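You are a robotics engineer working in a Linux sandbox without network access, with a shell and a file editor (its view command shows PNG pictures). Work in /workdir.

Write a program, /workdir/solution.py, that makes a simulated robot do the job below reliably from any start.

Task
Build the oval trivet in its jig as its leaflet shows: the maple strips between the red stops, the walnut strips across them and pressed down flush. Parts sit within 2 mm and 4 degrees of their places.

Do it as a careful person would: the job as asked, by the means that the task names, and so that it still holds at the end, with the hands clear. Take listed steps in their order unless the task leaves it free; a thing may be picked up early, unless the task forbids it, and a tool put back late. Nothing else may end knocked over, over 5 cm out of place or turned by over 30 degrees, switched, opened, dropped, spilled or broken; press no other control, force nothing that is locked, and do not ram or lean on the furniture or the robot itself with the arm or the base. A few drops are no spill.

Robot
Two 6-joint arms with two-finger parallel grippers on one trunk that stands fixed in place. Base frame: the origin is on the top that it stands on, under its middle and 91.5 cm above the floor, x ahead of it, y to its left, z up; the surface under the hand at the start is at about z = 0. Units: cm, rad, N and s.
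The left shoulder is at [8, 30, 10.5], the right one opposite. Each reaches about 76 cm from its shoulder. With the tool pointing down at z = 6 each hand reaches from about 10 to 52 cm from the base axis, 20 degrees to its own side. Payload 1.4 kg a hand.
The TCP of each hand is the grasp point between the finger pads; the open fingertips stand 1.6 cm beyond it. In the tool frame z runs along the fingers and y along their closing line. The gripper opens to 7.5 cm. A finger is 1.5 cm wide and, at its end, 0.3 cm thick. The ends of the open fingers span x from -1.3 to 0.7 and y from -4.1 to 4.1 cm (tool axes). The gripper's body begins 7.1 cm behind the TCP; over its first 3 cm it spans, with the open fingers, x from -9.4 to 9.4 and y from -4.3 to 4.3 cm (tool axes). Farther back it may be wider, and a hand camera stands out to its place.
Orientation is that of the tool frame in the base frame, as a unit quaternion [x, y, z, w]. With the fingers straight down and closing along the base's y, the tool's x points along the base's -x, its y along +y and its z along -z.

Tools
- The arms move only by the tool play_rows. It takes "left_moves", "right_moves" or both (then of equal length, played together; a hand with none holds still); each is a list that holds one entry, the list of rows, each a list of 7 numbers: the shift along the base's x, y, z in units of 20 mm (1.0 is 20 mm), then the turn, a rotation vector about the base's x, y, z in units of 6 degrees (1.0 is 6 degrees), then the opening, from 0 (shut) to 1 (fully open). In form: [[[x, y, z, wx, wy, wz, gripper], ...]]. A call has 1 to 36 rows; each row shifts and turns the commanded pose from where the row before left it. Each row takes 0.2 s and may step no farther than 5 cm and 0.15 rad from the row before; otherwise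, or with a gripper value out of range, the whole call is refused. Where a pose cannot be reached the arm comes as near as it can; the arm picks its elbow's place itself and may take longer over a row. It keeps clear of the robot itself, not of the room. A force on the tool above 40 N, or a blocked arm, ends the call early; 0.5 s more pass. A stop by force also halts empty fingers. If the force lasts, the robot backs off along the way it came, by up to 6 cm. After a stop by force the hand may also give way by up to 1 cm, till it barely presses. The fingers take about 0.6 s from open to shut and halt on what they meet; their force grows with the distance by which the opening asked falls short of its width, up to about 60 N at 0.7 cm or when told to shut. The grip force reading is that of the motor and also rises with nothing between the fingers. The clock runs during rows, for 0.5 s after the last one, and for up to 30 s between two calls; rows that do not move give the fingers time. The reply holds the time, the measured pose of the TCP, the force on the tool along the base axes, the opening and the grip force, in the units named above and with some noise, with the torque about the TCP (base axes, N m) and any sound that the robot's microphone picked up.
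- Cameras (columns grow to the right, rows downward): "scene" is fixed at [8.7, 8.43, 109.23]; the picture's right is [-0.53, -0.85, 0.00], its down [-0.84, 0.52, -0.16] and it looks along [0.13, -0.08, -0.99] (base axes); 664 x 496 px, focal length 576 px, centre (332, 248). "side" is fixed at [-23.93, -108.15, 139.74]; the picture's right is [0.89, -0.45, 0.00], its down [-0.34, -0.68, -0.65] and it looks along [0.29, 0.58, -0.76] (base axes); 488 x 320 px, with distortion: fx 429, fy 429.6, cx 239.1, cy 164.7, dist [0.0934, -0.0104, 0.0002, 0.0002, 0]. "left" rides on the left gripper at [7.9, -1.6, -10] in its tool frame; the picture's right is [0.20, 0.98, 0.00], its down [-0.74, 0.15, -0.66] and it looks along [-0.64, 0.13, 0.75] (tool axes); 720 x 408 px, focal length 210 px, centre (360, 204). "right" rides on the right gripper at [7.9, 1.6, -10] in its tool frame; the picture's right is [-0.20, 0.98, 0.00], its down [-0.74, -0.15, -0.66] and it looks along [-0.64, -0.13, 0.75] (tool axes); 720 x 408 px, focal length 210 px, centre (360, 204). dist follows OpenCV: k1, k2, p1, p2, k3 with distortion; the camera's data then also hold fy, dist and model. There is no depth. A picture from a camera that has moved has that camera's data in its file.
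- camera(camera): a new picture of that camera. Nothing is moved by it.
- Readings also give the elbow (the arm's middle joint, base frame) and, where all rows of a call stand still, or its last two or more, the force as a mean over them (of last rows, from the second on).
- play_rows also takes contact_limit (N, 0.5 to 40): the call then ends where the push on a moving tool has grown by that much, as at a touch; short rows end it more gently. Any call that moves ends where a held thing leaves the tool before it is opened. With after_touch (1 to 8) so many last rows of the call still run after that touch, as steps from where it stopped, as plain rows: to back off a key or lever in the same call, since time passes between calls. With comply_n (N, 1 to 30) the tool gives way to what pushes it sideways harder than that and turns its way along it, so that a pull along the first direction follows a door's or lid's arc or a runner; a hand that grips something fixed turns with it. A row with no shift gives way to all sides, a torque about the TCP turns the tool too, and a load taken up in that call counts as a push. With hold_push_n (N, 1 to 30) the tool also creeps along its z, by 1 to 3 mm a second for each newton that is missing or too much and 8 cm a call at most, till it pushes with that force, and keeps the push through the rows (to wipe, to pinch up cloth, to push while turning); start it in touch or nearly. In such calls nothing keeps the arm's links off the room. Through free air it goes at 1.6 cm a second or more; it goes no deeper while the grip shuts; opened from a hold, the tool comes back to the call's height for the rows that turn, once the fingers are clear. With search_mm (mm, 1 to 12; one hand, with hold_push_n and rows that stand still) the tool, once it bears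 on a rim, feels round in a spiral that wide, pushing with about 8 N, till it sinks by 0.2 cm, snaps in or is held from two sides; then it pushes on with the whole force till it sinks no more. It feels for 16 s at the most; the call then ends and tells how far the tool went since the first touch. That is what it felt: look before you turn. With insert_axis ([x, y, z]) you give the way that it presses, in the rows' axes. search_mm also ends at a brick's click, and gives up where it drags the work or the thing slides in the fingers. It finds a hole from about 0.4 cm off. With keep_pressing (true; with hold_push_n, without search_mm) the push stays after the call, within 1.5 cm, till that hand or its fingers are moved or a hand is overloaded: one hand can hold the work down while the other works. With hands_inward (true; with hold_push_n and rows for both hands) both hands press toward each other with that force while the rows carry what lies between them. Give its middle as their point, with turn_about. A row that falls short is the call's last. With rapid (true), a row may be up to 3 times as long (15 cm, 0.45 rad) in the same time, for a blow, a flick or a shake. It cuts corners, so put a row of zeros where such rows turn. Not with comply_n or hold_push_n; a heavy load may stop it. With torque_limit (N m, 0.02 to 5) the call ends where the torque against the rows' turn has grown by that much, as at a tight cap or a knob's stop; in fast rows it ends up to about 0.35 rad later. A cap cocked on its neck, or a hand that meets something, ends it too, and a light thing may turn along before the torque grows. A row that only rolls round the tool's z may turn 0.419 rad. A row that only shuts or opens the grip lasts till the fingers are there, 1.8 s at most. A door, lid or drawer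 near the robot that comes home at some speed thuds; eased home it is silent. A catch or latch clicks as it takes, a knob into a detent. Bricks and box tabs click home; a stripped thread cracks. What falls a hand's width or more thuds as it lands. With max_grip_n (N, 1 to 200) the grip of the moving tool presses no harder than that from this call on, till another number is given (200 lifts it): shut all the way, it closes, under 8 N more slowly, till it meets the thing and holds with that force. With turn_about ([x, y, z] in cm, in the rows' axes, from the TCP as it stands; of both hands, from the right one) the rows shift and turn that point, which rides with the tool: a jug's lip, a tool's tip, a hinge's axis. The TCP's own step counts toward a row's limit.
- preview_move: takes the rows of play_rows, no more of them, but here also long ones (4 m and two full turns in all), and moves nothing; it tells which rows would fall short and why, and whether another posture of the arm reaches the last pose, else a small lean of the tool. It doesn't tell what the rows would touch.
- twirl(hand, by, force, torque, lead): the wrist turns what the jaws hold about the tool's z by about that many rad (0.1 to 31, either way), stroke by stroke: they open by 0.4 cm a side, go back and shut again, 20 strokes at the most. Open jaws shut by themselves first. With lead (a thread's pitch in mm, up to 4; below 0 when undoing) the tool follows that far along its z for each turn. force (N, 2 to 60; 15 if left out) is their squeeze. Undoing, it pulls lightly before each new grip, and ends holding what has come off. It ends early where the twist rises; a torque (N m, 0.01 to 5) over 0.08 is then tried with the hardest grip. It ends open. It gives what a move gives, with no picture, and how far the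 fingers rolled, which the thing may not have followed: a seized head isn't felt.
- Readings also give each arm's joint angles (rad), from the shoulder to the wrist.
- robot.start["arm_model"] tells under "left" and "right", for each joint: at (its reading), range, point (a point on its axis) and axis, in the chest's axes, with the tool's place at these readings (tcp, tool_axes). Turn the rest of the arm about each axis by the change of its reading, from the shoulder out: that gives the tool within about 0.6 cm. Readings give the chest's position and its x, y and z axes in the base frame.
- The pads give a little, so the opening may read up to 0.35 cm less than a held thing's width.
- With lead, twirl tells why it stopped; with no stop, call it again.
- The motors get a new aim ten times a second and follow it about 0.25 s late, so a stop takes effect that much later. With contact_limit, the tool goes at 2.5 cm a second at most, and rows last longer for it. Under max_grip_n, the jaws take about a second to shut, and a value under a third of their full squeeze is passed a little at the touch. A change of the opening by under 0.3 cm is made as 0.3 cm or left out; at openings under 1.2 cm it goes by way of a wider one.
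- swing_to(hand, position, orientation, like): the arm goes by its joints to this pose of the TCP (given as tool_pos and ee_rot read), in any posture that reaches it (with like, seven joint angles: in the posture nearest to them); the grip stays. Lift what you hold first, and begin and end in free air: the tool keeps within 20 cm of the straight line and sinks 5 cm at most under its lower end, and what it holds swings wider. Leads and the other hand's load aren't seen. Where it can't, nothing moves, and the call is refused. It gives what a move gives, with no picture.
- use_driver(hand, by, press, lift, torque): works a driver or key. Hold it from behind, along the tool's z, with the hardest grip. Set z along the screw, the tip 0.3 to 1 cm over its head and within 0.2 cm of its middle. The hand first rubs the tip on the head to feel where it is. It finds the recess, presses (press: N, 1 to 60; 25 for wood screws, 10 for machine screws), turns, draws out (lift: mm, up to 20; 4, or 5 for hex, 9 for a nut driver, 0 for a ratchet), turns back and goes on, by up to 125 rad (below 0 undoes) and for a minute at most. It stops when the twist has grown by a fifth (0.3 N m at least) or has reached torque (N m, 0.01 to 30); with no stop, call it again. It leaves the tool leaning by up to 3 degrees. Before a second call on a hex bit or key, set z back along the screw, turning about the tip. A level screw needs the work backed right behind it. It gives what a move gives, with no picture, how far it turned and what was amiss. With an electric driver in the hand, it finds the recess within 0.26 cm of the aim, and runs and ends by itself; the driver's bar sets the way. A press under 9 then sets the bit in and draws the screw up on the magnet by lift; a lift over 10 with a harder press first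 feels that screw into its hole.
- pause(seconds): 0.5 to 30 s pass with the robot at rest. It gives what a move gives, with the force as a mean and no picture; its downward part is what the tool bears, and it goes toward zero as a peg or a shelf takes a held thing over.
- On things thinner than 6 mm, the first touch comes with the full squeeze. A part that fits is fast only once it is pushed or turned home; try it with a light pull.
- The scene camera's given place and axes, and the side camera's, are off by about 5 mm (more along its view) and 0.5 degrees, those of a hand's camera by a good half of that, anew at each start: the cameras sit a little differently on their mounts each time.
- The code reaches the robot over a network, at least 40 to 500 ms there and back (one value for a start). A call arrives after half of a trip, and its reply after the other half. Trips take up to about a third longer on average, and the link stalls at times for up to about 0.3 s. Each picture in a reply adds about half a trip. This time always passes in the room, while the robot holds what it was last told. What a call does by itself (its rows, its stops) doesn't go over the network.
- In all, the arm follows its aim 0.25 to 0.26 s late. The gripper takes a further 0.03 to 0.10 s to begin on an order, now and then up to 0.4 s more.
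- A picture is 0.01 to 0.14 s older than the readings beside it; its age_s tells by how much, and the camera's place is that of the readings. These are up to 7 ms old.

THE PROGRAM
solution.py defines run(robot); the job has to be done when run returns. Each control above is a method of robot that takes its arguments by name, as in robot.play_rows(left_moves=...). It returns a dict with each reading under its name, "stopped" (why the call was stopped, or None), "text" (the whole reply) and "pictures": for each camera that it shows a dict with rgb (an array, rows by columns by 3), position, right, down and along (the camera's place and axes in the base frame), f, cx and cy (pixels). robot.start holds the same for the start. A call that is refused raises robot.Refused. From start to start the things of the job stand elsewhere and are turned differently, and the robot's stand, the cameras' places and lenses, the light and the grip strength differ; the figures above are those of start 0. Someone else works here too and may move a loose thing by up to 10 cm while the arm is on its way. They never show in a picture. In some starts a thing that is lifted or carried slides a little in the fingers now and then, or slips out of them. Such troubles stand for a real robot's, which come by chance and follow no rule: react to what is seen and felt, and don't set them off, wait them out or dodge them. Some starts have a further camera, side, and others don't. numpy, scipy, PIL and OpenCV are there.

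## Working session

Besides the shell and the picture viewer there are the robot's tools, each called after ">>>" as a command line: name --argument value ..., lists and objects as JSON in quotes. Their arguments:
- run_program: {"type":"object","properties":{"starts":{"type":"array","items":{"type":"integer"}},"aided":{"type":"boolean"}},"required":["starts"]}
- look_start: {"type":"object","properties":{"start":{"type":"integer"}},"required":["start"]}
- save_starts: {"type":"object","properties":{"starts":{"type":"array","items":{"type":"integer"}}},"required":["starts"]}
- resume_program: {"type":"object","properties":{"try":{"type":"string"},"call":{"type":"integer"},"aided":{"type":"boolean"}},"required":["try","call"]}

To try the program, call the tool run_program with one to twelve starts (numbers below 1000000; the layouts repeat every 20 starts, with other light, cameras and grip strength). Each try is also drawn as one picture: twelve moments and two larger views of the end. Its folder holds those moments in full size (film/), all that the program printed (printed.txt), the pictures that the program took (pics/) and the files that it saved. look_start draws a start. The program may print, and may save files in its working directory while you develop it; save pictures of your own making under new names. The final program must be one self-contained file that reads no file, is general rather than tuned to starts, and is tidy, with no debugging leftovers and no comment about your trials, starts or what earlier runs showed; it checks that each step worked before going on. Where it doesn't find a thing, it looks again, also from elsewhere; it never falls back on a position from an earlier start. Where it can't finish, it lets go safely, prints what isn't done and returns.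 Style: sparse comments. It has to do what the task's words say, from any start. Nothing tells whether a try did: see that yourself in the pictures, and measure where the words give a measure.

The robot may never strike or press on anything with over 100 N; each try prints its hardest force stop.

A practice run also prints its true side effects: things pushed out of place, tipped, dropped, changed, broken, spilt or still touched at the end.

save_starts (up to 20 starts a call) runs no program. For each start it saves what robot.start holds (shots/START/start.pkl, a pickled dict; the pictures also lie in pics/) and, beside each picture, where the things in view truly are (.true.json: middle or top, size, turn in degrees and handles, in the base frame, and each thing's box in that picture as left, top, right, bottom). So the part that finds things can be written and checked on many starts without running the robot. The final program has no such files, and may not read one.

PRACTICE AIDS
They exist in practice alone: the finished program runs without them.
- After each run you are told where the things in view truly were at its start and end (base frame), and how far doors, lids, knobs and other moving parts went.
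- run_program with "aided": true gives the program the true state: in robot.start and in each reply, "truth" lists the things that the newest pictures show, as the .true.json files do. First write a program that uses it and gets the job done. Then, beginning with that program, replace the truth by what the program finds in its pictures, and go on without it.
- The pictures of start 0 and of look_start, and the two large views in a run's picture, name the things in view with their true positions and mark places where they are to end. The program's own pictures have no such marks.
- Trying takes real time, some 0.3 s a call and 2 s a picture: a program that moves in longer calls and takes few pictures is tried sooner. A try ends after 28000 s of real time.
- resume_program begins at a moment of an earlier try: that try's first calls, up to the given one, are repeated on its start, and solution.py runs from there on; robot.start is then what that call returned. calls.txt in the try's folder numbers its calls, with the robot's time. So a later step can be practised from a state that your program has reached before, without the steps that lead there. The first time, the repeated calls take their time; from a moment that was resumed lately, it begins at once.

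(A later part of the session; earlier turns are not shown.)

>>> run_program --starts '[1]' --aided true

```text
start 1: the program ran to its end; ended at 64 s after 27 calls; force stops 0; side effects: none; picture: runs/008_start1/film.png
truly, at the start (base frame, cm): short notched maple strip middle [23.8, 21.0, 2.1], turned 0.0 degrees; medium notched maple strip middle [31.0, 29.8, 2.1], turned 0.0 degrees; long notched maple strip middle [31.0, 12.2, 2.1], turned 0.0 degrees; medium notched maple strip middle [32.0, 16.6, 2.1], turned 0.0 degrees; short notched maple strip middle [36.0, 25.4, 2.1], turned 0.0 degrees; short notched walnut strip middle [23.5, -31.0, 2.1], turned 0.0 degrees; medium notched walnut strip middle [29.0, -22.2, 2.1], turned 0.0 degrees; long notched walnut strip middle [31.1, -45.0, 0.6], turned 178.0 degrees; long notched walnut strip middle [32.5, -26.6, 2.1], turned 0.0 degrees; medium notched walnut strip middle [34.0, -35.4, 2.1], turned 0.0 degrees; short notched walnut strip middle [38.0, -31.0, 2.1], turned 0.0 degrees; trivet leaflet middle [58.1, -25.0, 13.3], turned -90.0 degrees; featherboard leaflet middle [58.1, 19.0, 13.3], turned -90.0 degrees; grey kit board middle [31.0, -5.0, 0.6], turned -90.0 degrees; trivet jig middle [27.5, -5.0, 2.2], turned -90.0 degrees; ear defenders middle [53.0, -56.6, 4.1], turned -90.0 degrees
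truly, at the end (base frame, cm): short notched maple strip middle [23.8, 21.0, 2.1], turned 0.0 degrees; medium notched maple strip middle [31.0, 29.8, 2.1], turned 0.0 degrees; long notched maple strip middle [31.0, 12.2, 2.1], turned 0.0 degrees; medium notched maple strip middle [32.0, 16.6, 2.1], turned 0.0 degrees; short notched maple strip middle [36.0, 25.4, 2.1], turned 0.0 degrees; short notched walnut strip middle [23.5, -31.0, 2.1], turned 0.0 degrees; medium notched walnut strip middle [29.0, -22.2, 2.1], turned 0.0 degrees; long notched walnut strip middle [41.6, -15.1, 1.8], turned -90.0 degrees; long notched walnut strip middle [32.5, -26.6, 2.1], turned 0.0 degrees; medium notched walnut strip middle [34.0, -35.4, 2.1], turned 0.0 degrees; short notched walnut strip middle [38.0, -31.0, 2.1], turned 0.0 degrees; trivet jig middle [27.5, -5.0, 2.2], turned -90.0 degrees; grey kit board middle [31.0, -5.0, 0.6], turned -90.0 degrees; trivet leaflet middle [58.1, -25.0, 13.3], turned -90.0 degrees; featherboard leaflet middle [58.1, 19.0, 13.3], turned -90.0 degrees; ear defenders middle [53.0, -56.6, 4.1], turned -90.0 degrees
```

```bash
cd /workdir && ls && wc -l src/*.py && cat runs/008_start1/log.txt | head -100
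```

```text
build.py
dev
pics
runs
shots
solution.py
src
start0
view
  215 src/1_model.py
  291 src/2_vision.py
  180 src/3_arm.py
   65 src/4_bench.py
  266 src/5_eyes.py
  299 src/6_job.py
   68 src/9_dev.py
 1384 total
  0 STEP (5, 20.0, 0.5)
  4 survey kit [27.71 -5.01] 0 21.2:[ 3.5 34.8  2.1]@0 21.2:[ 4.5 21.5  2.1]@0 23.8:[ 3.8 17.3  2.1]@0 14.2:[ 8.5 30.3  2.1]@0 14.2:[-3.5 26.   2.1]@0 20.0:[  5.  -21.5   2.1]@0 20.0:[  3.7 -39.8   0.9]@-1 17.2:[  1.5 -17.    2.1]@0 17.2:[  6.5 -30.2   2.1]@0 10.6:[ 10.5 -25.7   2.1]@0 10.6:[ -4.  -25.7   2.1]@0
  7 fingers right [0.89, 0.89, 0.89, 0.9, 0.89] [-0.27 -0.17 0.10 | -0.2 -0.0 0.0] True
  7     look r [0.41 0.01 -0.26 | -0.5 0.3 -1.0] sd 2.26 10:0.79/180 20:0.86/203 17:0.90/171 23:0.81/107 21:0.85/67 14:0.92/80 21:0.80/74 board:0.73/199 jig:0.88/350 fingers:0.91/110
  9     look r [0.51 0.31 0.44 | 0.0 0.4 -0.1] sd 1.19 0.69 20:0.31/183 17:0.83/156 10:0.85/126 10:0.87/112 20:0.84/255 17:0.77/211 board:0.45/128 jig:0.49/104 fingers:0.59/118
  9   rolls 0.35/199/0.92/170=-0.63 0.73/201/0.94/102=0.00 0.23/211/0.92/172=-0.76 0.53/221/0.88/129=-0.32
  9 roll 1 [[1.0, 0.02, -0.0, 31.24], [-0.02, 1.0, 0.0, -45.06], [0.0, -0.0, 1.0, 0.6], [0.0, 0.0, 0.0, 1.0]]
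  9 take right [-2.31 0.00 -0.27 | 0.0 -20.0 0.0] [0.25 1.  ]
 11     look r [0.02 -0.15 -0.17 | 0.4 -0.4 -0.3] sd 0.37 0.77 20:0.77/202 17:0.75/305 10:0.74/113 10:0.69/171 20:0.77/228 17:0.84/75 board:0.94/126 fingers:0.72/118
 11   take error 2.2 [0.01 0.25 0.13 | 0.4 0.0 0.0] 0.77
 13     look r [-0.00 -0.06 -0.01 | 0.0 -0.0 -0.1] sd 0.14 0.78 20:0.74/222 17:0.80/302 10:0.75/113 10:0.75/174 20:0.80/230 17:0.83/78 board:0.86/123 fingers:0.75/118
 13   take error 2.2 [0.06 0.07 0.23 | 0.3 0.3 0.1] 0.74
 15     look r [0.05 0.04 -0.02 | 0.0 -0.1 0.1] sd 0.19 0.78 20:0.80/267 17:0.73/328 10:0.76/96 10:0.74/173 20:0.79/198 board:0.85/97 fingers:0.75/118
 15   take error 0 [0.08 0.03 0.02 | 0.1 0.3 0.1] 0.8
 16   width 1.7 lag [0.05 0.05 0.09 | -0.0 0.0 0.2]
 16 put down at [ 41.8 -15.    1.8] 90
 18     look r [0.12 -0.02 -0.06 | 0.5 -0.0 -0.4] sd 0.70 0.73 17:0.84/137 H20:0.69/267 board:0.82/116 jig:0.67/510 fingers:0.50/114 hold [0.00 0.06 -0.07 | -0.0 -0.1 -0.6]
 20     look r [0.00 0.05 0.08 | 0.0 -0.2 0.1] sd 0.30 0.7 17:0.84/257 H20:0.71/263 jig:0.62/488 fingers:0.47/113 hold [0.01 0.01 -0.03 | 0.1 0.1 -0.1]
 26     look r [-0.07 -0.01 -0.00 | -0.0 0.2 -0.1] sd 0.34 0.8 17:0.90/318 20:0.89/186 board:0.62/73 jig:0.71/440 fingers:0.74/118
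 26   rolls 0.39/160/0.93/88=-0.88 0.89/186/0.93/42=0.00 0.18/188/0.93/96=-1.13 0.56/166/0.90/94=-0.75
 26 roll 1
 27 cpu 11
```

```bash
cd /workdir && cat src/1_model.py src/3_arm.py
```

```text
"""Builds the oval lattice trivet in its jig.

The scene camera finds the jig and the strips. The hand cameras then fit models of the jig, the
strips and the fingers to their pictures, and every grasp and insertion is steered by these fits.
Lengths are in cm, poses are 4 x 4 matrices.
"""
import collections
import functools
import itertools

import cv2
import numpy as np
from scipy.linalg import block_diag
from scipy.spatial.transform import Rotation

DEG = np.pi / 180
OTHER, GREY, GREEN, RED, MAPLE, WALNUT, FINGER = range(7)

PITCH, WIDE, HIGH, NOTCH, CHAMFER = 3.4, 1.2, 1.8, 1.24, 0.12
BOARD_TOP, JIG_TOP, STOP_TOP = 1.2, 2.6, 3.2
MAPLE_ROWS = {-2: 14.2, -1: 21.2, 0: 23.8, 1: 21.2, 2: 14.2}
NOTCHES = {14.2: 4, 21.2: 6, 23.8: 6, 10.6: 3, 17.2: 5, 20.0: 5}
# The leaflet's steps: wood, length and offset from the jig's middle in pitches.
STEPS = [(MAPLE, 23.8, 0), (MAPLE, 21.2, 1), (MAPLE, 21.2, -1), (MAPLE, 14.2, 2), (MAPLE, 14.2, -2),
         (WALNUT, 20.0, 0.5), (WALNUT, 20.0, -0.5), (WALNUT, 17.2, 1.5), (WALNUT, 17.2, -1.5),
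         (WALNUT, 10.6, 2.5), (WALNUT, 10.6, -2.5)]
OPEN = 7.5
TIP = np.array([-0.1, 0, 1.5])


# ---------------------------------------------------------------- poses

def pose(p=(0, 0, 0), turn=(0, 0, 0)):
    T = np.eye(4)
    T[:3, :3] = cv2.Rodrigues(np.array(turn, float))[0]
    T[:3, 3] = p
    return T


def frame(p, R):
    return pose(p, Rotation.from_matrix(R).as_rotvec())


def inv(T):
    return np.linalg.inv(T)


def apply(T, P):
    return np.asarray(P) @ T[:3, :3].T + T[:3, 3]


def difference(A, B):
    """The shift and the turn, in outer axes, that take B to A."""
    return np.r_[A[:3, 3] - B[:3, 3], Rotation.from_matrix(A[:3, :3] @ B[:3, :3].T).as_rotvec()]


def moved(T, step):
    out = pose(turn=step[3:]) @ T
    out[:3, 3] = T[:3, 3] + step[:3]
    return out


def leverage(r):
    """Takes a small shift and turn at one point to those at a point r from it."""
    return np.block([[np.eye(3), np.cross(np.eye(3), r).T], [np.zeros((3, 3)), np.eye(3)]])


def raised(T, by):
    return pose((0, 0, by)) @ T


def quarter(turns):
    return pose(turn=(turns * np.pi / 2, 0, 0))


def heading(T):
    return np.arctan2(T[1, 0], T[0, 0])


def tool_pose(tip, yaw=0.0, pitch=0.0):
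    """The fingertips at `tip`, the camera facing `yaw` and the fingers leaning forward by `pitch`."""
    return pose(tip, (0, 0, yaw)) @ pose(turn=(0, np.pi - pitch, 0)) @ pose(-TIP)


# ---------------------------------------------------------------- shapes

class Shape:
    """A solid given by its faces (corners counter-clockwise from outside) and their materials."""

    def __init__(self, faces):
        corners = [np.array(c, float) for c, _ in faces]
        self.material = np.array([m for _, m in faces])
        normal = np.array([np.cross(c, np.roll(c, -1, 0)).sum(0) for c in corners])
        self.normal = normal / np.linalg.norm(normal, axis=1, keepdims=True)
        self.start = np.vstack(corners)
        self.end = np.vstack([np.roll(c, -1, 0) for c in corners])
        self.face = np.repeat(np.arange(len(faces)), [len(c) for c in corners])
        self.cuts = np.r_[0, np.cumsum([len(c) for c in corners])]


def stack(levels, material):
    """Faces through rectangles (x0, x1, y0, y1, z) of rising z."""
    rings = []
    for x0, x1, y0, y1, z in levels:
        (x0, x1), (y0, y1) = sorted((x0, x1)), sorted((y0, y1))
        rings.append([(x0, y0, z), (x1, y0, z), (x1, y1, z), (x0, y1, z)])
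    sides = [[lo[k - 1], lo[k], hi[k], hi[k - 1]] for lo, hi in zip(rings, rings[1:]) for k in range(4)]
    return [(corners, material) for corners in [rings[-1]] + sides]


def stop_blocks():
    for (row, length), side in itertools.product(MAPLE_ROWS.items(), (1, -1)):
        x, y = row * PITCH, length / 2 + 0.05
        yield x - 1.15, x + 1.15, *sorted((side * y, side * (y + 0.7)))
        yield x - 1.15, x - 0.65, *sorted((side * y, side * (y - 0.8)))
        yield x + 0.65, x + 1.15, *sorted((side * y, side * (y - 0.8)))


BOARD, PLATE = (-12, 19, -38, 38), (-10.5, 10.5, -13, 13)


def place(step):
    """Where a step's strip belongs in the jig's frame."""
    wood, _, offset = step
    if wood == MAPLE:
        return pose((offset * PITCH, 0, JIG_TOP + HIGH / 2), (0, 0, np.pi / 2))
    return pose((0, offset * PITCH, JIG_TOP + HIGH / 2))


def jig_shape(done=()):
    (top, _), *sides = stack([(*PLATE, BOARD_TOP), (*PLATE, JIG_TOP)], GREY)
    faces = [(top, GREEN), *sides]
    for block in stop_blocks():
        bevelled = block + np.array([0.15, -0.15, 0.15, -0.15])
        faces += stack([(*block, JIG_TOP), (*block, STOP_TOP - 0.15), (*bevelled, STOP_TOP)], RED)
    for step in done:
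        faces += [(apply(place(step), corners), wood) for corners, wood in strip_faces(*step[:2])]
    return Shape(faces)


def strip_faces(wood, length):
    """Along x and upright as in the trivet: maple is notched above, walnut below."""
    h, w, n, c = HIGH / 2, WIDE / 2, NOTCH / 2, CHAMFER
    outline = [(-length / 2, -h), (length / 2, -h), (length / 2, h - c), (length / 2 - c, h)]
    for x in ((NOTCHES[length] - 1) / 2 - np.arange(NOTCHES[length])) * PITCH:
        outline += [(x + n + c, h), (x + n, h - c), (x + n, 0), (x - n, 0), (x - n, h - c), (x - n - c, h)]
    outline += [(c - length / 2, h), (-length / 2, h - c)]
    if wood == WALNUT:
        outline = [(x, -z) for x, z in outline[::-1]]
    faces = [[(x, -w, z) for x, z in outline], [(x, w, z) for x, z in outline[::-1]]]
    for (x0, z0), (x1, z1) in zip(outline, outline[1:] + outline[:1]):
        faces.append([(x0, -w, z0), (x0, w, z0), (x1, w, z1), (x1, -w, z1)])
    return [(corners, wood) for corners in faces]


def finger_shape(width):
    levels = [(-8.3, 0.61, 0.42, 3.16, -7.0), (-3.0, 0.5, 0.13, 0.8, -1.09), (-0.7, 0.52, 0.0, 0.34, 1.46)]
    faces = []
    for side in (1, -1):
        faces += stack([(x0, x1, side * (width / 2 + y0), side * (width / 2 + y1), z)
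                        for x0, x1, y0, y1, z in levels], FINGER)
    return Shape(faces)


class Body:
    """A shape with a pose in the world, or in the camera's frame if it rides with the camera."""

    def __init__(self, shape, T, slack=None, rides=False):
        self.shape, self.T, self.slack, self.rides = shape, T, slack, rides
        self.match = self.tint = 0.0
        self.samples = 0


def slack(x, y, z, roll, pitch, yaw):
    """The covariance of a pose that may be off by so many cm and degrees in its own axes."""
    return np.diag([x, y, z, roll * DEG, pitch * DEG, yaw * DEG]) ** 2


FIXED = slack(*[1e-4] * 6)
LYING = slack(0.3, 0.3, 0.01, 0.2, 0.05, 2)
LEANING = slack(0.3, 0.3, 0.3, 6, 2, 2)
LANDED = slack(0.15, 0.15, 0.4, 1, 2, 1)
HELD = slack(0.3, 0.04, 0.2, 0.7, 2, 0.5)
FLIP = pose(turn=(0, 0, np.pi))


@functools.lru_cache(None)
def strip_shape(wood, length, roll):
    return Shape([(apply(quarter(roll), corners), wood) for corners, _ in strip_faces(wood, length)])


class Strip:
    """A loose strip. T has x along it and z through its uppermost face; roll counts quarter turns from upright."""

    def __init__(self, wood, length, T=None):
        self.wood, self.length, self.T = wood, length, T
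        self.roll, self.slack, self.match = 0, LYING, 0.0

    @property
    def shape(self):
        return strip_shape(self.wood, self.length, self.roll)

    @property
    def size(self):
        return np.array([self.length, HIGH, WIDE] if self.roll % 2 else [self.length, WIDE, HIGH])

    @property
    def teeth(self):
        """Where it has its full height between two notches."""
        return (np.arange(1, NOTCHES[self.length]) - NOTCHES[self.length] / 2) * PITCH

    def miss(self, goal):
        """How far it lies from a pose: along, across at both ends, and up at both ends."""
        a, b = apply(inv(goal) @ self.T, [(-self.length / 2, 0, 0), (self.length / 2, 0, 0)])
        return np.array([(a[0] + b[0]) / 2, a[1], b[1], a[2], b[2]])
# ---------------------------------------------------------------- arms

JOINTS = [0, 1, 3, 4, 5, 6]


class Setback(Exception):
    """Something is not as expected; look again and retry."""


class Unfinished(Exception):
    """The job can't be completed."""


class Chain:
    """An arm's kinematics."""

    def __init__(self, start, side):
        model = {key: np.array(value) for key, value in start["arm_model"][side].items()}
        chest = frame(start["chest position"], np.array(start["chest axes"]).T)
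        self.zero, self.limits = model["at"][JOINTS], model["range"][JOINTS]
        self.points, self.axes = apply(chest, model["point"][JOINTS]), model["axis"][JOINTS] @ chest[:3, :3].T
        self.axes /= np.linalg.norm(self.axes, axis=1, keepdims=True)
        self.tool = chest @ frame(model["tcp"], model["tool_axes"].T)

    def forward(self, q):
        """The tool's pose, its Jacobian and the joints' places."""
        T, points, axes = np.eye(4), [], []
        for point, axis, angle in zip(self.points, self.axes, q - self.zero):
            points.append(apply(T, point))
            axes.append(T[:3, :3] @ axis)
            turn = pose(turn=axis * angle)
            turn[:3, 3] = point - turn[:3, :3] @ point
            T = T @ turn
        T = T @ self.tool
        return T, np.c_[np.cross(axes, T[:3, 3] - np.array(points)), axes].T, np.array(points)

    def bearing(self, p):
        return np.arctan2(p[1] - self.points[0, 1], p[0] - self.points[0, 0])

    def solve(self, T):
        """Joint angles for a pose, and how far they stay inside their limits."""
        q, weight = self.zero.copy(), np.array([1, 1, 1, 20, 20, 20])
        q[0] = self.axes[0, 2] * self.bearing(T[:3, 3])
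        for _ in range(25):
            at, J, _ = self.forward(q)
            error, J = difference(T, at) * weight, J * weight[:, None]
            if np.abs(error).max() < 0.02:
                return q, min((q - self.limits[:, 0]).min(), (self.limits[:, 1] - q).min())
            step = np.linalg.solve(J.T @ J + 0.5 * np.eye(6), J.T @ error)
            q = q + step / max(1, np.abs(step).max() / 0.6)
        return q, -1.0


class Bias:
    """Learns how far the tool truly is from its readings, as a Gaussian process over the joint angles."""

    def __init__(self, chain):
        self.chain, self.seen, self.errors = chain, [], []

    def features(self, T):
        q = self.chain.solve(T)[0]
        J = self.chain.forward(q)[1]
        world = leverage(T[:3, 3] - (30, 0, 0)) @ np.sqrt(slack(1.2, 1.2, 0.4, 0.4, 0.4, 0.7))
        tool = block_diag(T[:3, :3], T[:3, :3]) @ np.sqrt(slack(0.2, 0.2, 0.2, 0.4, 0.4, 0.4))
        return q, np.c_[J * 1.8 * DEG, world, tool], np.c_[J * 0.4 * DEG, np.eye(6, 3) * 0.1]

    @staticmethod
    def kernel(rows, columns):
        (p, A, a), (q, B, b) = (map(np.array, zip(*side)) for side in (rows, columns))
        alike = np.exp(-((p[:, None] - q) ** 2).sum(2) / 0.7)
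        return np.vstack(A) @ np.vstack(B).T + np.vstack(a) @ np.vstack(b).T * np.kron(alike, np.ones((6, 6)))

    @staticmethod
    def play(features):
        return 0.15 * features[2] @ features[2].T

    def learn(self, reading, true):
        here = self.features(reading)
        keep = [i for i, old in enumerate(self.seen) if np.abs(old[0] - here[0]).max() > 0.04][-50:]
        self.seen = [self.seen[i] for i in keep] + [here]
        self.errors = [self.errors[i] for i in keep] + [difference(true, reading)]
        self.weights = inv(self.kernel(self.seen, self.seen) + block_diag(*map(self.play, self.seen)))

    def predict(self, reading):
        """The shift and turn from the read pose to the true one, and their covariance."""
        here = self.features(reading)
        spread = self.kernel([here], [here]) + 2 * self.play(here)
        if not self.seen:
            return np.zeros(6), spread
        k = self.kernel([here], self.seen)
        k[:, -6:] += self.play(self.seen[-1]) * np.exp(-((here[0] - self.seen[-1][0]) ** 2).sum() / 0.05)
        return k @ self.weights @ np.concatenate(self.errors), spread - k @ self.weights @ k.T


class Arm:
    """Moves one hand through true poses. T is the best guess of the tool's true pose."""

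    def __init__(self, robot, side):
        self.robot, self.side = robot, side
        self.chain = Chain(robot.start, side)
        self.bias = Bias(self.chain)
        self.read(robot.start)
        self.sent, self.lead, self.opening = self.reading, np.zeros(6), OPEN
        self.given_mount = self.mount = inv(self.reading) @ View(robot.start["pictures"][side]).T
        self.grey = self.held = self.hold = None
        self.parked = False

    def read(self, reply):
        self.reading = frame(reply[self.side + "_tool_pos"], Rotation.from_quat(reply[self.side + "_ee_rot"]).as_matrix())
        self.width = reply[self.side + "_grip_width"]
        self.T = moved(self.reading, self.bias.predict(self.reading)[0])
        self.force = np.array(reply[self.side + "_ft_force"])  #dev

    @property
    def tip(self):
        return apply(self.T, TIP)

    @property
    def lag(self):
        """How far the tool is held back from its command, beyond what it trails in free air."""
        return difference(self.sent, self.reading) - self.lead

    def to_reading(self, T):
        guess = moved(T, -difference(self.T, self.reading))
        return moved(T, -self.bias.predict(guess)[0])

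    def reaches(self, *poses):
        """Whether the joints have room to spare at all these true poses, with the camera clear of the shoulder."""
        error = difference(self.T, self.reading)
        return all(np.linalg.norm(apply(T, (8.5, 0, -11)) - self.chain.points[1]) > 9
                   and self.chain.solve(moved(T, -error))[1] > 5 * DEG for T in poses)

    def move(self, *path, opening=None, stride=4.0, wait=2, touching=False, **options):
        """Eases through the poses in rows of at most `stride` cm. Unless a touch is meant, a stop is a setback."""
        self.opening = self.opening if opening is None else opening
        steps, at = [], self.sent
        for T in path:
            goal = moved(self.to_reading(T), self.lead)
            step, at = difference(goal, at), goal
            rows = max(np.linalg.norm(step[:3]), np.linalg.norm(step[3:]) * 30) / stride
            if rows > 0.01:
                count = int(1.6 * rows) + 2
                steps += list(np.outer(-np.diff(np.cos(np.linspace(0, np.pi, count + 1))) / 2, step))
        steps += [np.zeros(6)] * wait
        self.parked = False
        for first in range(0, len(steps), 36):
            part = steps[first:first + 36]
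            rows = [[*map(float, step / ([2] * 3 + [6 * DEG] * 3)), float(self.opening / OPEN)] for step in part]
            reply = self.robot.play_rows(**{self.side + "_moves": [rows]}, **options)
            self.read(reply)
            dev_sound(reply)  #dev
            if reply["stopped"] or "out of reach" in reply["text"]:
                note("STOPPED", self.side, reply["stopped"], [l for l in reply["text"].split("\n") if "reach" in l])  #dev
                self.sent = moved(self.reading, self.lead)
                if touching:
                    return
                raise Setback(reply["stopped"] or "out of reach")
            for step in part:
                self.sent = moved(self.sent, step)
        if not touching:
            self.lead = difference(self.sent, self.reading)

    def grip(self, opening):
        self.move(opening=opening, wait=4, touching=True)

    def view(self):
        """A picture of the hand camera at its likeliest pose, and the covariance of that pose."""
        view = View(self.robot.camera(camera=self.side)["pictures"][self.side], rows=270)
        self.reading = view.T @ inv(self.given_mount)
        error, spread = self.bias.predict(self.reading)
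        self.T = moved(self.reading, error)
        view.T = self.T @ self.mount
        A = block_diag(view.T[:3, :3], view.T[:3, :3]).T @ leverage(view.T[:3, 3] - self.T[:3, 3])
        return view, A @ spread @ A.T

    def learn(self, view):
        self.T = view.T @ inv(self.mount)
        self.bias.learn(self.reading, self.T)
```

```bash
cd /workdir && cat src/6_job.py
```

```text
# ---------------------------------------------------------------- the job

CARRY = 6.9
Grip = collections.namedtuple("Grip", "arm tool room")


class Job(Watch):
    def grips(self, strip, leans=(20, 10, 0, 30), prefer=-1.0):
        """The ways to take a strip that an arm reaches, best first. `tool` is in the strip's frame."""
        depth = 0.75 if strip.roll % 2 else 1.2 if strip.wood == MAPLE else 0.75
        choices = []
        for flip, along in itertools.product((np.eye(4), FLIP), strip.teeth):
            tip = (along - 0.1, 0, strip.size[2] / 2 - depth)
            room = self.finger_room(strip, strip.T @ flip, tip)
            end_unseen = max(along + strip.length / 2 - 8.5, 0) * (strip.wood == WALNUT)
            cost = abs(along - prefer) / 3 + end_unseen + 12 * max(0.5 - room.min(), 0)
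            choices += [(cost + rank, flip @ tool_pose(tip, 0, lean * DEG), room) for rank, lean in enumerate(leans)]
        arms = sorted(self.arms, key=lambda a: np.linalg.norm(a.chain.points[0] - strip.T[:3, 3]))
        for (_, tool, room), arm in itertools.product(sorted(choices, key=lambda c: c[0]), arms):
            if arm.reaches(strip.T @ tool, raised(strip.T @ tool, max(CARRY - strip.T[2, 3], 2.5))):
                yield Grip(arm, tool, room.clip(0.15))

    def facing(self, arm, tool, goal):
        """The goal, or the goal turned end for end, to which an arm can bring a strip held at `tool`."""
        for T in (goal, goal @ FLIP):
            if arm.reaches(T @ tool, raised(T @ tool, CARRY - T[2, 3])):
                return T
        return None

    def take(self, strip, grip):
        """Steers the fingers round a strip and closes them."""
        arm, (plus, minus) = grip.arm, grip.room
        aim = grip.tool @ pose((0, (plus - minus) / 2, 0))
        note("take", arm.side, fmt(difference(grip.tool, tool_pose((0, 0, 0)))), grip.room)  #dev
        self.use(arm)
        self.travel(arm, raised(strip.T @ aim, 2.2), strip.size[1] + plus + minus)
        for height in (2.2, 0):
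            for attempt in range(4):
                if attempt or not height:
                    arm.move(raised(strip.T @ aim, height), stride=1.0)
                self.look(arm)
                if strip.match < 0.35:
                    raise Setback("the strip has moved")
                error = np.abs(difference(inv(strip.T) @ raised(arm.T, -height), aim))
                note("  take error", height, fmt(error), round(strip.match, 2))  #dev
                if error[1] < 0.5 * grip.room.min() and (height or error[0] < 0.25 and error[2] < 0.15):
                    break
            else:
                if error[2] > 0.4:
                    raise Setback("the fingers can't get down beside the strip")
        arm.grip(0)
        note("  width", arm.width, "lag", fmt(arm.lag))  #dev
        if abs(arm.width + 0.1 - strip.size[1]) > 0.3:
            raise Setback("the strip isn't between the fingers")
        off = difference(grip.tool @ inv(arm.T) @ strip.T, np.eye(4))
        arm.held, arm.hold = strip, inv(grip.tool) @ pose(off[:3] * (1, 0, 1), off[3:] * (0, 1, 0))
        self.loose.remove(strip)

    def carry(self, arm, T):
        """Lifts the held strip, and brings it level to a pose at carrying height above T."""
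        here = arm.T @ arm.hold
        lifted = pose((*here[:2, 3], max(CARRY, here[2, 3] + 1.5 * (here[2, 3] < 9))), (0, 0, heading(here)))
        arm.move(raised(arm.T, 1.0), lifted @ inv(arm.hold), raised(T, CARRY - T[2, 3]) @ inv(arm.hold), stride=3.0)
        self.look_held(arm)

    def look_held(self, arm):
        if arm.width < 0.6:
            raise Setback("the strip has slipped out")
        self.look(arm)

    def release(self, arm, room):
        """Opens the fingers, rises, and counts the strip as loose again."""
        strip = arm.held
        arm.move(arm.T, touching=True, wait=0)
        arm.grip(strip.size[1] + 1.2)
        strip.T, strip.slack, arm.held = arm.T @ arm.hold, room, None
        self.loose.append(strip)
        arm.move(raised(arm.T, 3.0), stride=1.0)

    def put_down(self, arm, step):
        """Sets the held strip on a free part of the board, if possible within reach of the arm that should lay it."""
        strip, tool = arm.held, inv(arm.hold)
        layer = self.arms[strip.wood == WALNUT]
        usual = tool_pose((-1.7, 0, 0), 0, 20 * DEG)
        near = self.goal(step)[:3, 3] + (0, 0.5 * layer.chain.points[0, 1], 0)
        for spot in self.free_spots(strip, near)[::3]:
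            T = self.facing(arm, tool, spot)
            if T is not None and self.facing(layer, usual, spot) is not None:
                break
        else:
            raise Setback("there is no room to put the strip down")
        note("put down at", T[:3, 3].round(1), round(heading(T) / DEG))  #dev
        self.carry(arm, T)
        arm.move(raised(T, 0.8) @ inv(arm.hold), stride=1.5)
        self.look_held(arm)
        arm.move(raised(T, -0.3) @ inv(arm.hold), stride=0.4, touching=True)
        self.release(arm, LYING)
        self.settle(strip, strip.T[:3, 3], heading(strip.T))

    def meeting(self, strip, grip):
        """A pose in mid-air, a quarter turn nearer upright, in which one hand can offer a strip to the other."""
        giver = grip.arm
        taker = self.arms[giver is self.arms[0]]
        side = np.sign(taker.chain.points[0, 1])
        middle = np.array([33, 7 * side, 11.5])
        for turns, flip in itertools.product((1, -1), (np.eye(4), FLIP)):
            offered = pose(middle, (0, 0, taker.chain.bearing(middle))) @ flip
            T = offered @ quarter(turns) @ grip.tool
            far_end = apply(inv(offered @ flip), apply(T, TIP))[0] > strip.teeth.max() - 0.5
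            if (strip.roll + turns) % 4 != 2 and far_end and T[1, 2] * side > 0 and giver.reaches(T):
                return taker, offered, turns
        return None

    def turn_over(self, strip, step):
        """Gives a strip a quarter turn about its length by passing it from one hand to the other."""
        for grip in self.grips(strip, leans=(0,)):
            meeting = self.meeting(strip, grip)
            if meeting:
                break
        else:
            return self.shift(strip, step)
        giver, (taker, offered, turns) = grip.arm, meeting
        self.use(taker)
        self.take(strip, grip)
        base = giver.chain.points[0] * (1, 1, 0)
        inward = (base - offered[:3, 3]) * (0.4, 0.4, 0)
        staging = pose(inward) @ offered @ grip.tool
        giver.move(raised(giver.T, 1.0), raised(giver.T, 9 - giver.tip[2]), staging,
                   offered @ quarter(turns) @ grip.tool, stride=3.0)
        if giver.width < 0.6:
            raise Setback("the strip has slipped out")
        passed = Strip(strip.wood, strip.length, giver.T @ giver.hold @ quarter(-turns))
        passed.roll, passed.slack = (strip.roll + turns) % 4, LEANING
        self.loose.append(passed)
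        self.receive(taker, passed)
        giver.grip(3.2)
        giver.held = None
        giver.move(giver.T @ pose((0, 0, -5)), staging, stride=3.0)
        self.park(giver)
        self.put_down(taker, step)

    def receive(self, arm, strip):
        """Finds the strip that the other hand offers, and grips it near its free end."""
        self.travel(arm, self.viewpoint(strip, [arm])[1], OPEN)
        view = self.look(arm)
        body = Body(strip.shape, strip.T, LEANING)
        models = [body] + [Body(b.shape, b.T, rides=b.rides) for key, b in self.models(arm).items() if key is not strip]
        body.T = view.search(models, [body], strip.T, slack(1, 1, 0.8, 3, 3, 3)) @ body.T
        view.fit(models, reaches=(6, 4, 3, 2, 2))
        note("  offered", round(body.match, 2), round(body.tint, 2), fmt(difference(body.T, strip.T)))  #dev
        dev_draw(view, models, "x")  #dev
        if body.match < 0.35:
            raise Setback("the offered strip can't be seen")
        strip.T = body.T
        along = min(strip.teeth.max() - 5.5, -1.7)
        for flip, lean in itertools.product((np.eye(4), FLIP), (20, 10, 30)):
            tool = flip @ tool_pose((along, 0, strip.size[2] / 2 - 1.0), 0, lean * DEG)
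            if arm.reaches(strip.T @ tool, raised(strip.T @ tool, 2.2)):
                return self.take(strip, Grip(arm, tool, np.array([1.0, 1.0])))
        raise Setback("the offered strip is out of reach")

    def shift(self, strip, step):
        """Moves a strip to where it can be taken better."""
        for grip in self.grips(strip):
            self.take(strip, grip)
            return self.put_down(grip.arm, step)
        raise Setback("no hand can take the strip")

    def hover(self, arm, step, goal):
        """Steers the held strip to just above its place."""
        gap = 1.0 if step[0] == MAPLE else 2.2
        for _ in range(7):
            T = raised(self.goal(step) @ goal, gap)
            arm.move(T @ inv(arm.hold), stride=1.0)
            self.look_held(arm)
            miss = arm.held.miss(raised(self.goal(step) @ goal, gap))
            note("  hover miss", miss.round(2), dev_truth(self, arm, self.goal(step)))  #dev
            if (np.abs(miss) < (0.08, 0.09, 0.09, 0.25, 0.25)).all():
                return

    def lay(self, arm, step, goal):
        """Lowers the held strip into its stops or notches and lets go."""
        self.carry(arm, goal)
        goal = inv(self.goal(step)) @ goal
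        low, enough = (-0.3, 0.4) if step[0] == MAPLE else (0.25, 0.75)
        for _ in range(3):
            self.hover(arm, step, goal)
            T = raised(self.goal(step) @ goal, low)
            arm.move(T @ inv(arm.hold), stride=0.4, touching=True)
            for wiggled in (False, True):
                self.look_held(arm)
                miss = arm.held.miss(self.goal(step))
                note("  down", miss.round(2), "lag", fmt(arm.lag), arm.force, dev_truth(self, arm, self.goal(step)))  #dev
                if miss[3:].max() < enough:
                    return self.release(arm, LANDED)
                if not wiggled:
                    shakes = [(0.2, 0, 0), (-0.2, 0, 0), (0, 0.2, 0), (0, -0.2, 0), (0, 0, 1), (0, 0, -1), (0, 0, 0)]
                    arm.move(*(T @ pose((x, y, 0), (0, 0, yaw * DEG)) @ inv(arm.hold) for x, y, yaw in shakes),
                             stride=0.4, touching=True)
            arm.move(raised(arm.T, 2.2 - miss[3:].mean() / 2), stride=1.0)
        raise Setback("the strip won't go in")

    def press(self, arm, strip, step):
        """Presses a walnut strip down with the closed fingertips, at its middle or near its higher end."""
        goal = self.goal(step)
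        a, b = strip.miss(goal)[3:]
        along = 0 if abs(a - b) < 0.3 else 0.6 * strip.teeth.max() * np.sign((b - a) * (goal[:3, 0] @ strip.T[:3, 0]))
        for lean, flip in itertools.product((20, 10, 30), (np.eye(4), FLIP)):
            T = goal @ pose((along, 0, HIGH / 2)) @ flip @ tool_pose((0, 0, 0.2), 0, lean * DEG)
            if arm.reaches(T, raised(T, 3)):
                break
        else:
            raise Setback("the strip is out of reach")
        arm.move(raised(T, 2.0), opening=0, stride=2.0)
        arm.move(raised(T, -0.6), stride=0.6, touching=True)
        note("  pressed lag", fmt(arm.lag), arm.force)  #dev
        arm.move(raised(T, 2.5), stride=1.0, wait=0)
        arm.move(raised(T, 4.0), opening=OPEN, stride=1.0)
        self.look(arm)

    def sits(self, strip, step, height):
        miss = np.abs(strip.miss(self.goal(step)))
        note("  sits?", strip.miss(self.goal(step)).round(2), round(strip.match, 2), dev_truth(self, None, self.goal(step)))  #dev
        return not strip.roll and miss[0] < 0.35 and miss[1:3].max() < 0.25 and miss[3:].max() < height

    def advance(self, step):
        """Does the next thing that a step needs. True once its strip is seen in place."""
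        goal = self.goal(step)
        alike = [s for s in self.loose if (s.wood, s.length) == step[:2]]
        if not alike:
            raise Setback("the strip was not found")
        strip = min(alike, key=lambda s: np.linalg.norm(s.T[:2, 3] - goal[:2, 3]))
        arm = self.inspect(strip, step)
        if strip.roll:
            return self.turn_over(strip, step)
        if not self.sits(strip, step, 0.25 if step[0] == MAPLE else 0.7):
            for grip in self.grips(strip):
                facing = self.facing(grip.arm, grip.tool, goal)
                if facing is not None:
                    break
            else:
                return self.shift(strip, step)
            arm = grip.arm
            self.take(strip, grip)
            self.lay(arm, step, facing)
            arm.move(raised(arm.T, 1.0), opening=OPEN)
            self.look(arm)
            if strip.match < 0.4 or not self.sits(strip, step, 0.25 if step[0] == MAPLE else 1.1):
                return False
        if step[0] == WALNUT:
            self.press(arm, strip, step)
            if strip.match < 0.4 or not self.sits(strip, step, 0.2):
                return False
        self.loose.remove(strip)
        self.record(self.done + [step])
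        return True

    def free_hands(self, step):
        for arm in self.arms:
            if arm.held:
                arm.grip(0)
                if arm.width > 0.6:
                    self.put_down(arm, step)
                arm.held = None
            elif arm.opening < 1:
                arm.grip(3.0)

    def install(self, step):
        setbacks, looked = 0, self.scene is not None
        for _ in range(14):
            try:
                if not looked:
                    self.free_hands(step)
                    if setbacks % 3 == 0 and setbacks and self.scene is not None:
                        self.survey(list(self.hand_views()))
                    else:
                        self.survey_scene([(None, 55), (-5, 55), (25, -5, 65)][setbacks % 3])
                    looked = True
                if self.advance(step):
                    return
            except Setback as problem:
                note("SETBACK", problem)  #dev
                setbacks, looked, reason = setbacks + 1, False, problem
        raise Unfinished(reason if setbacks else "the strip doesn't stay in its place")

    def run(self):
        for step in dev_steps(STEPS):
            note("STEP", step)  #dev
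            self.install(step)
        for arm in self.arms:
            self.park(arm)


def run(robot):
    robot = dev_robot(robot)  #dev
    try:
        Job(robot).run()
    except Unfinished as problem:
        print("Not finished:", problem)
```

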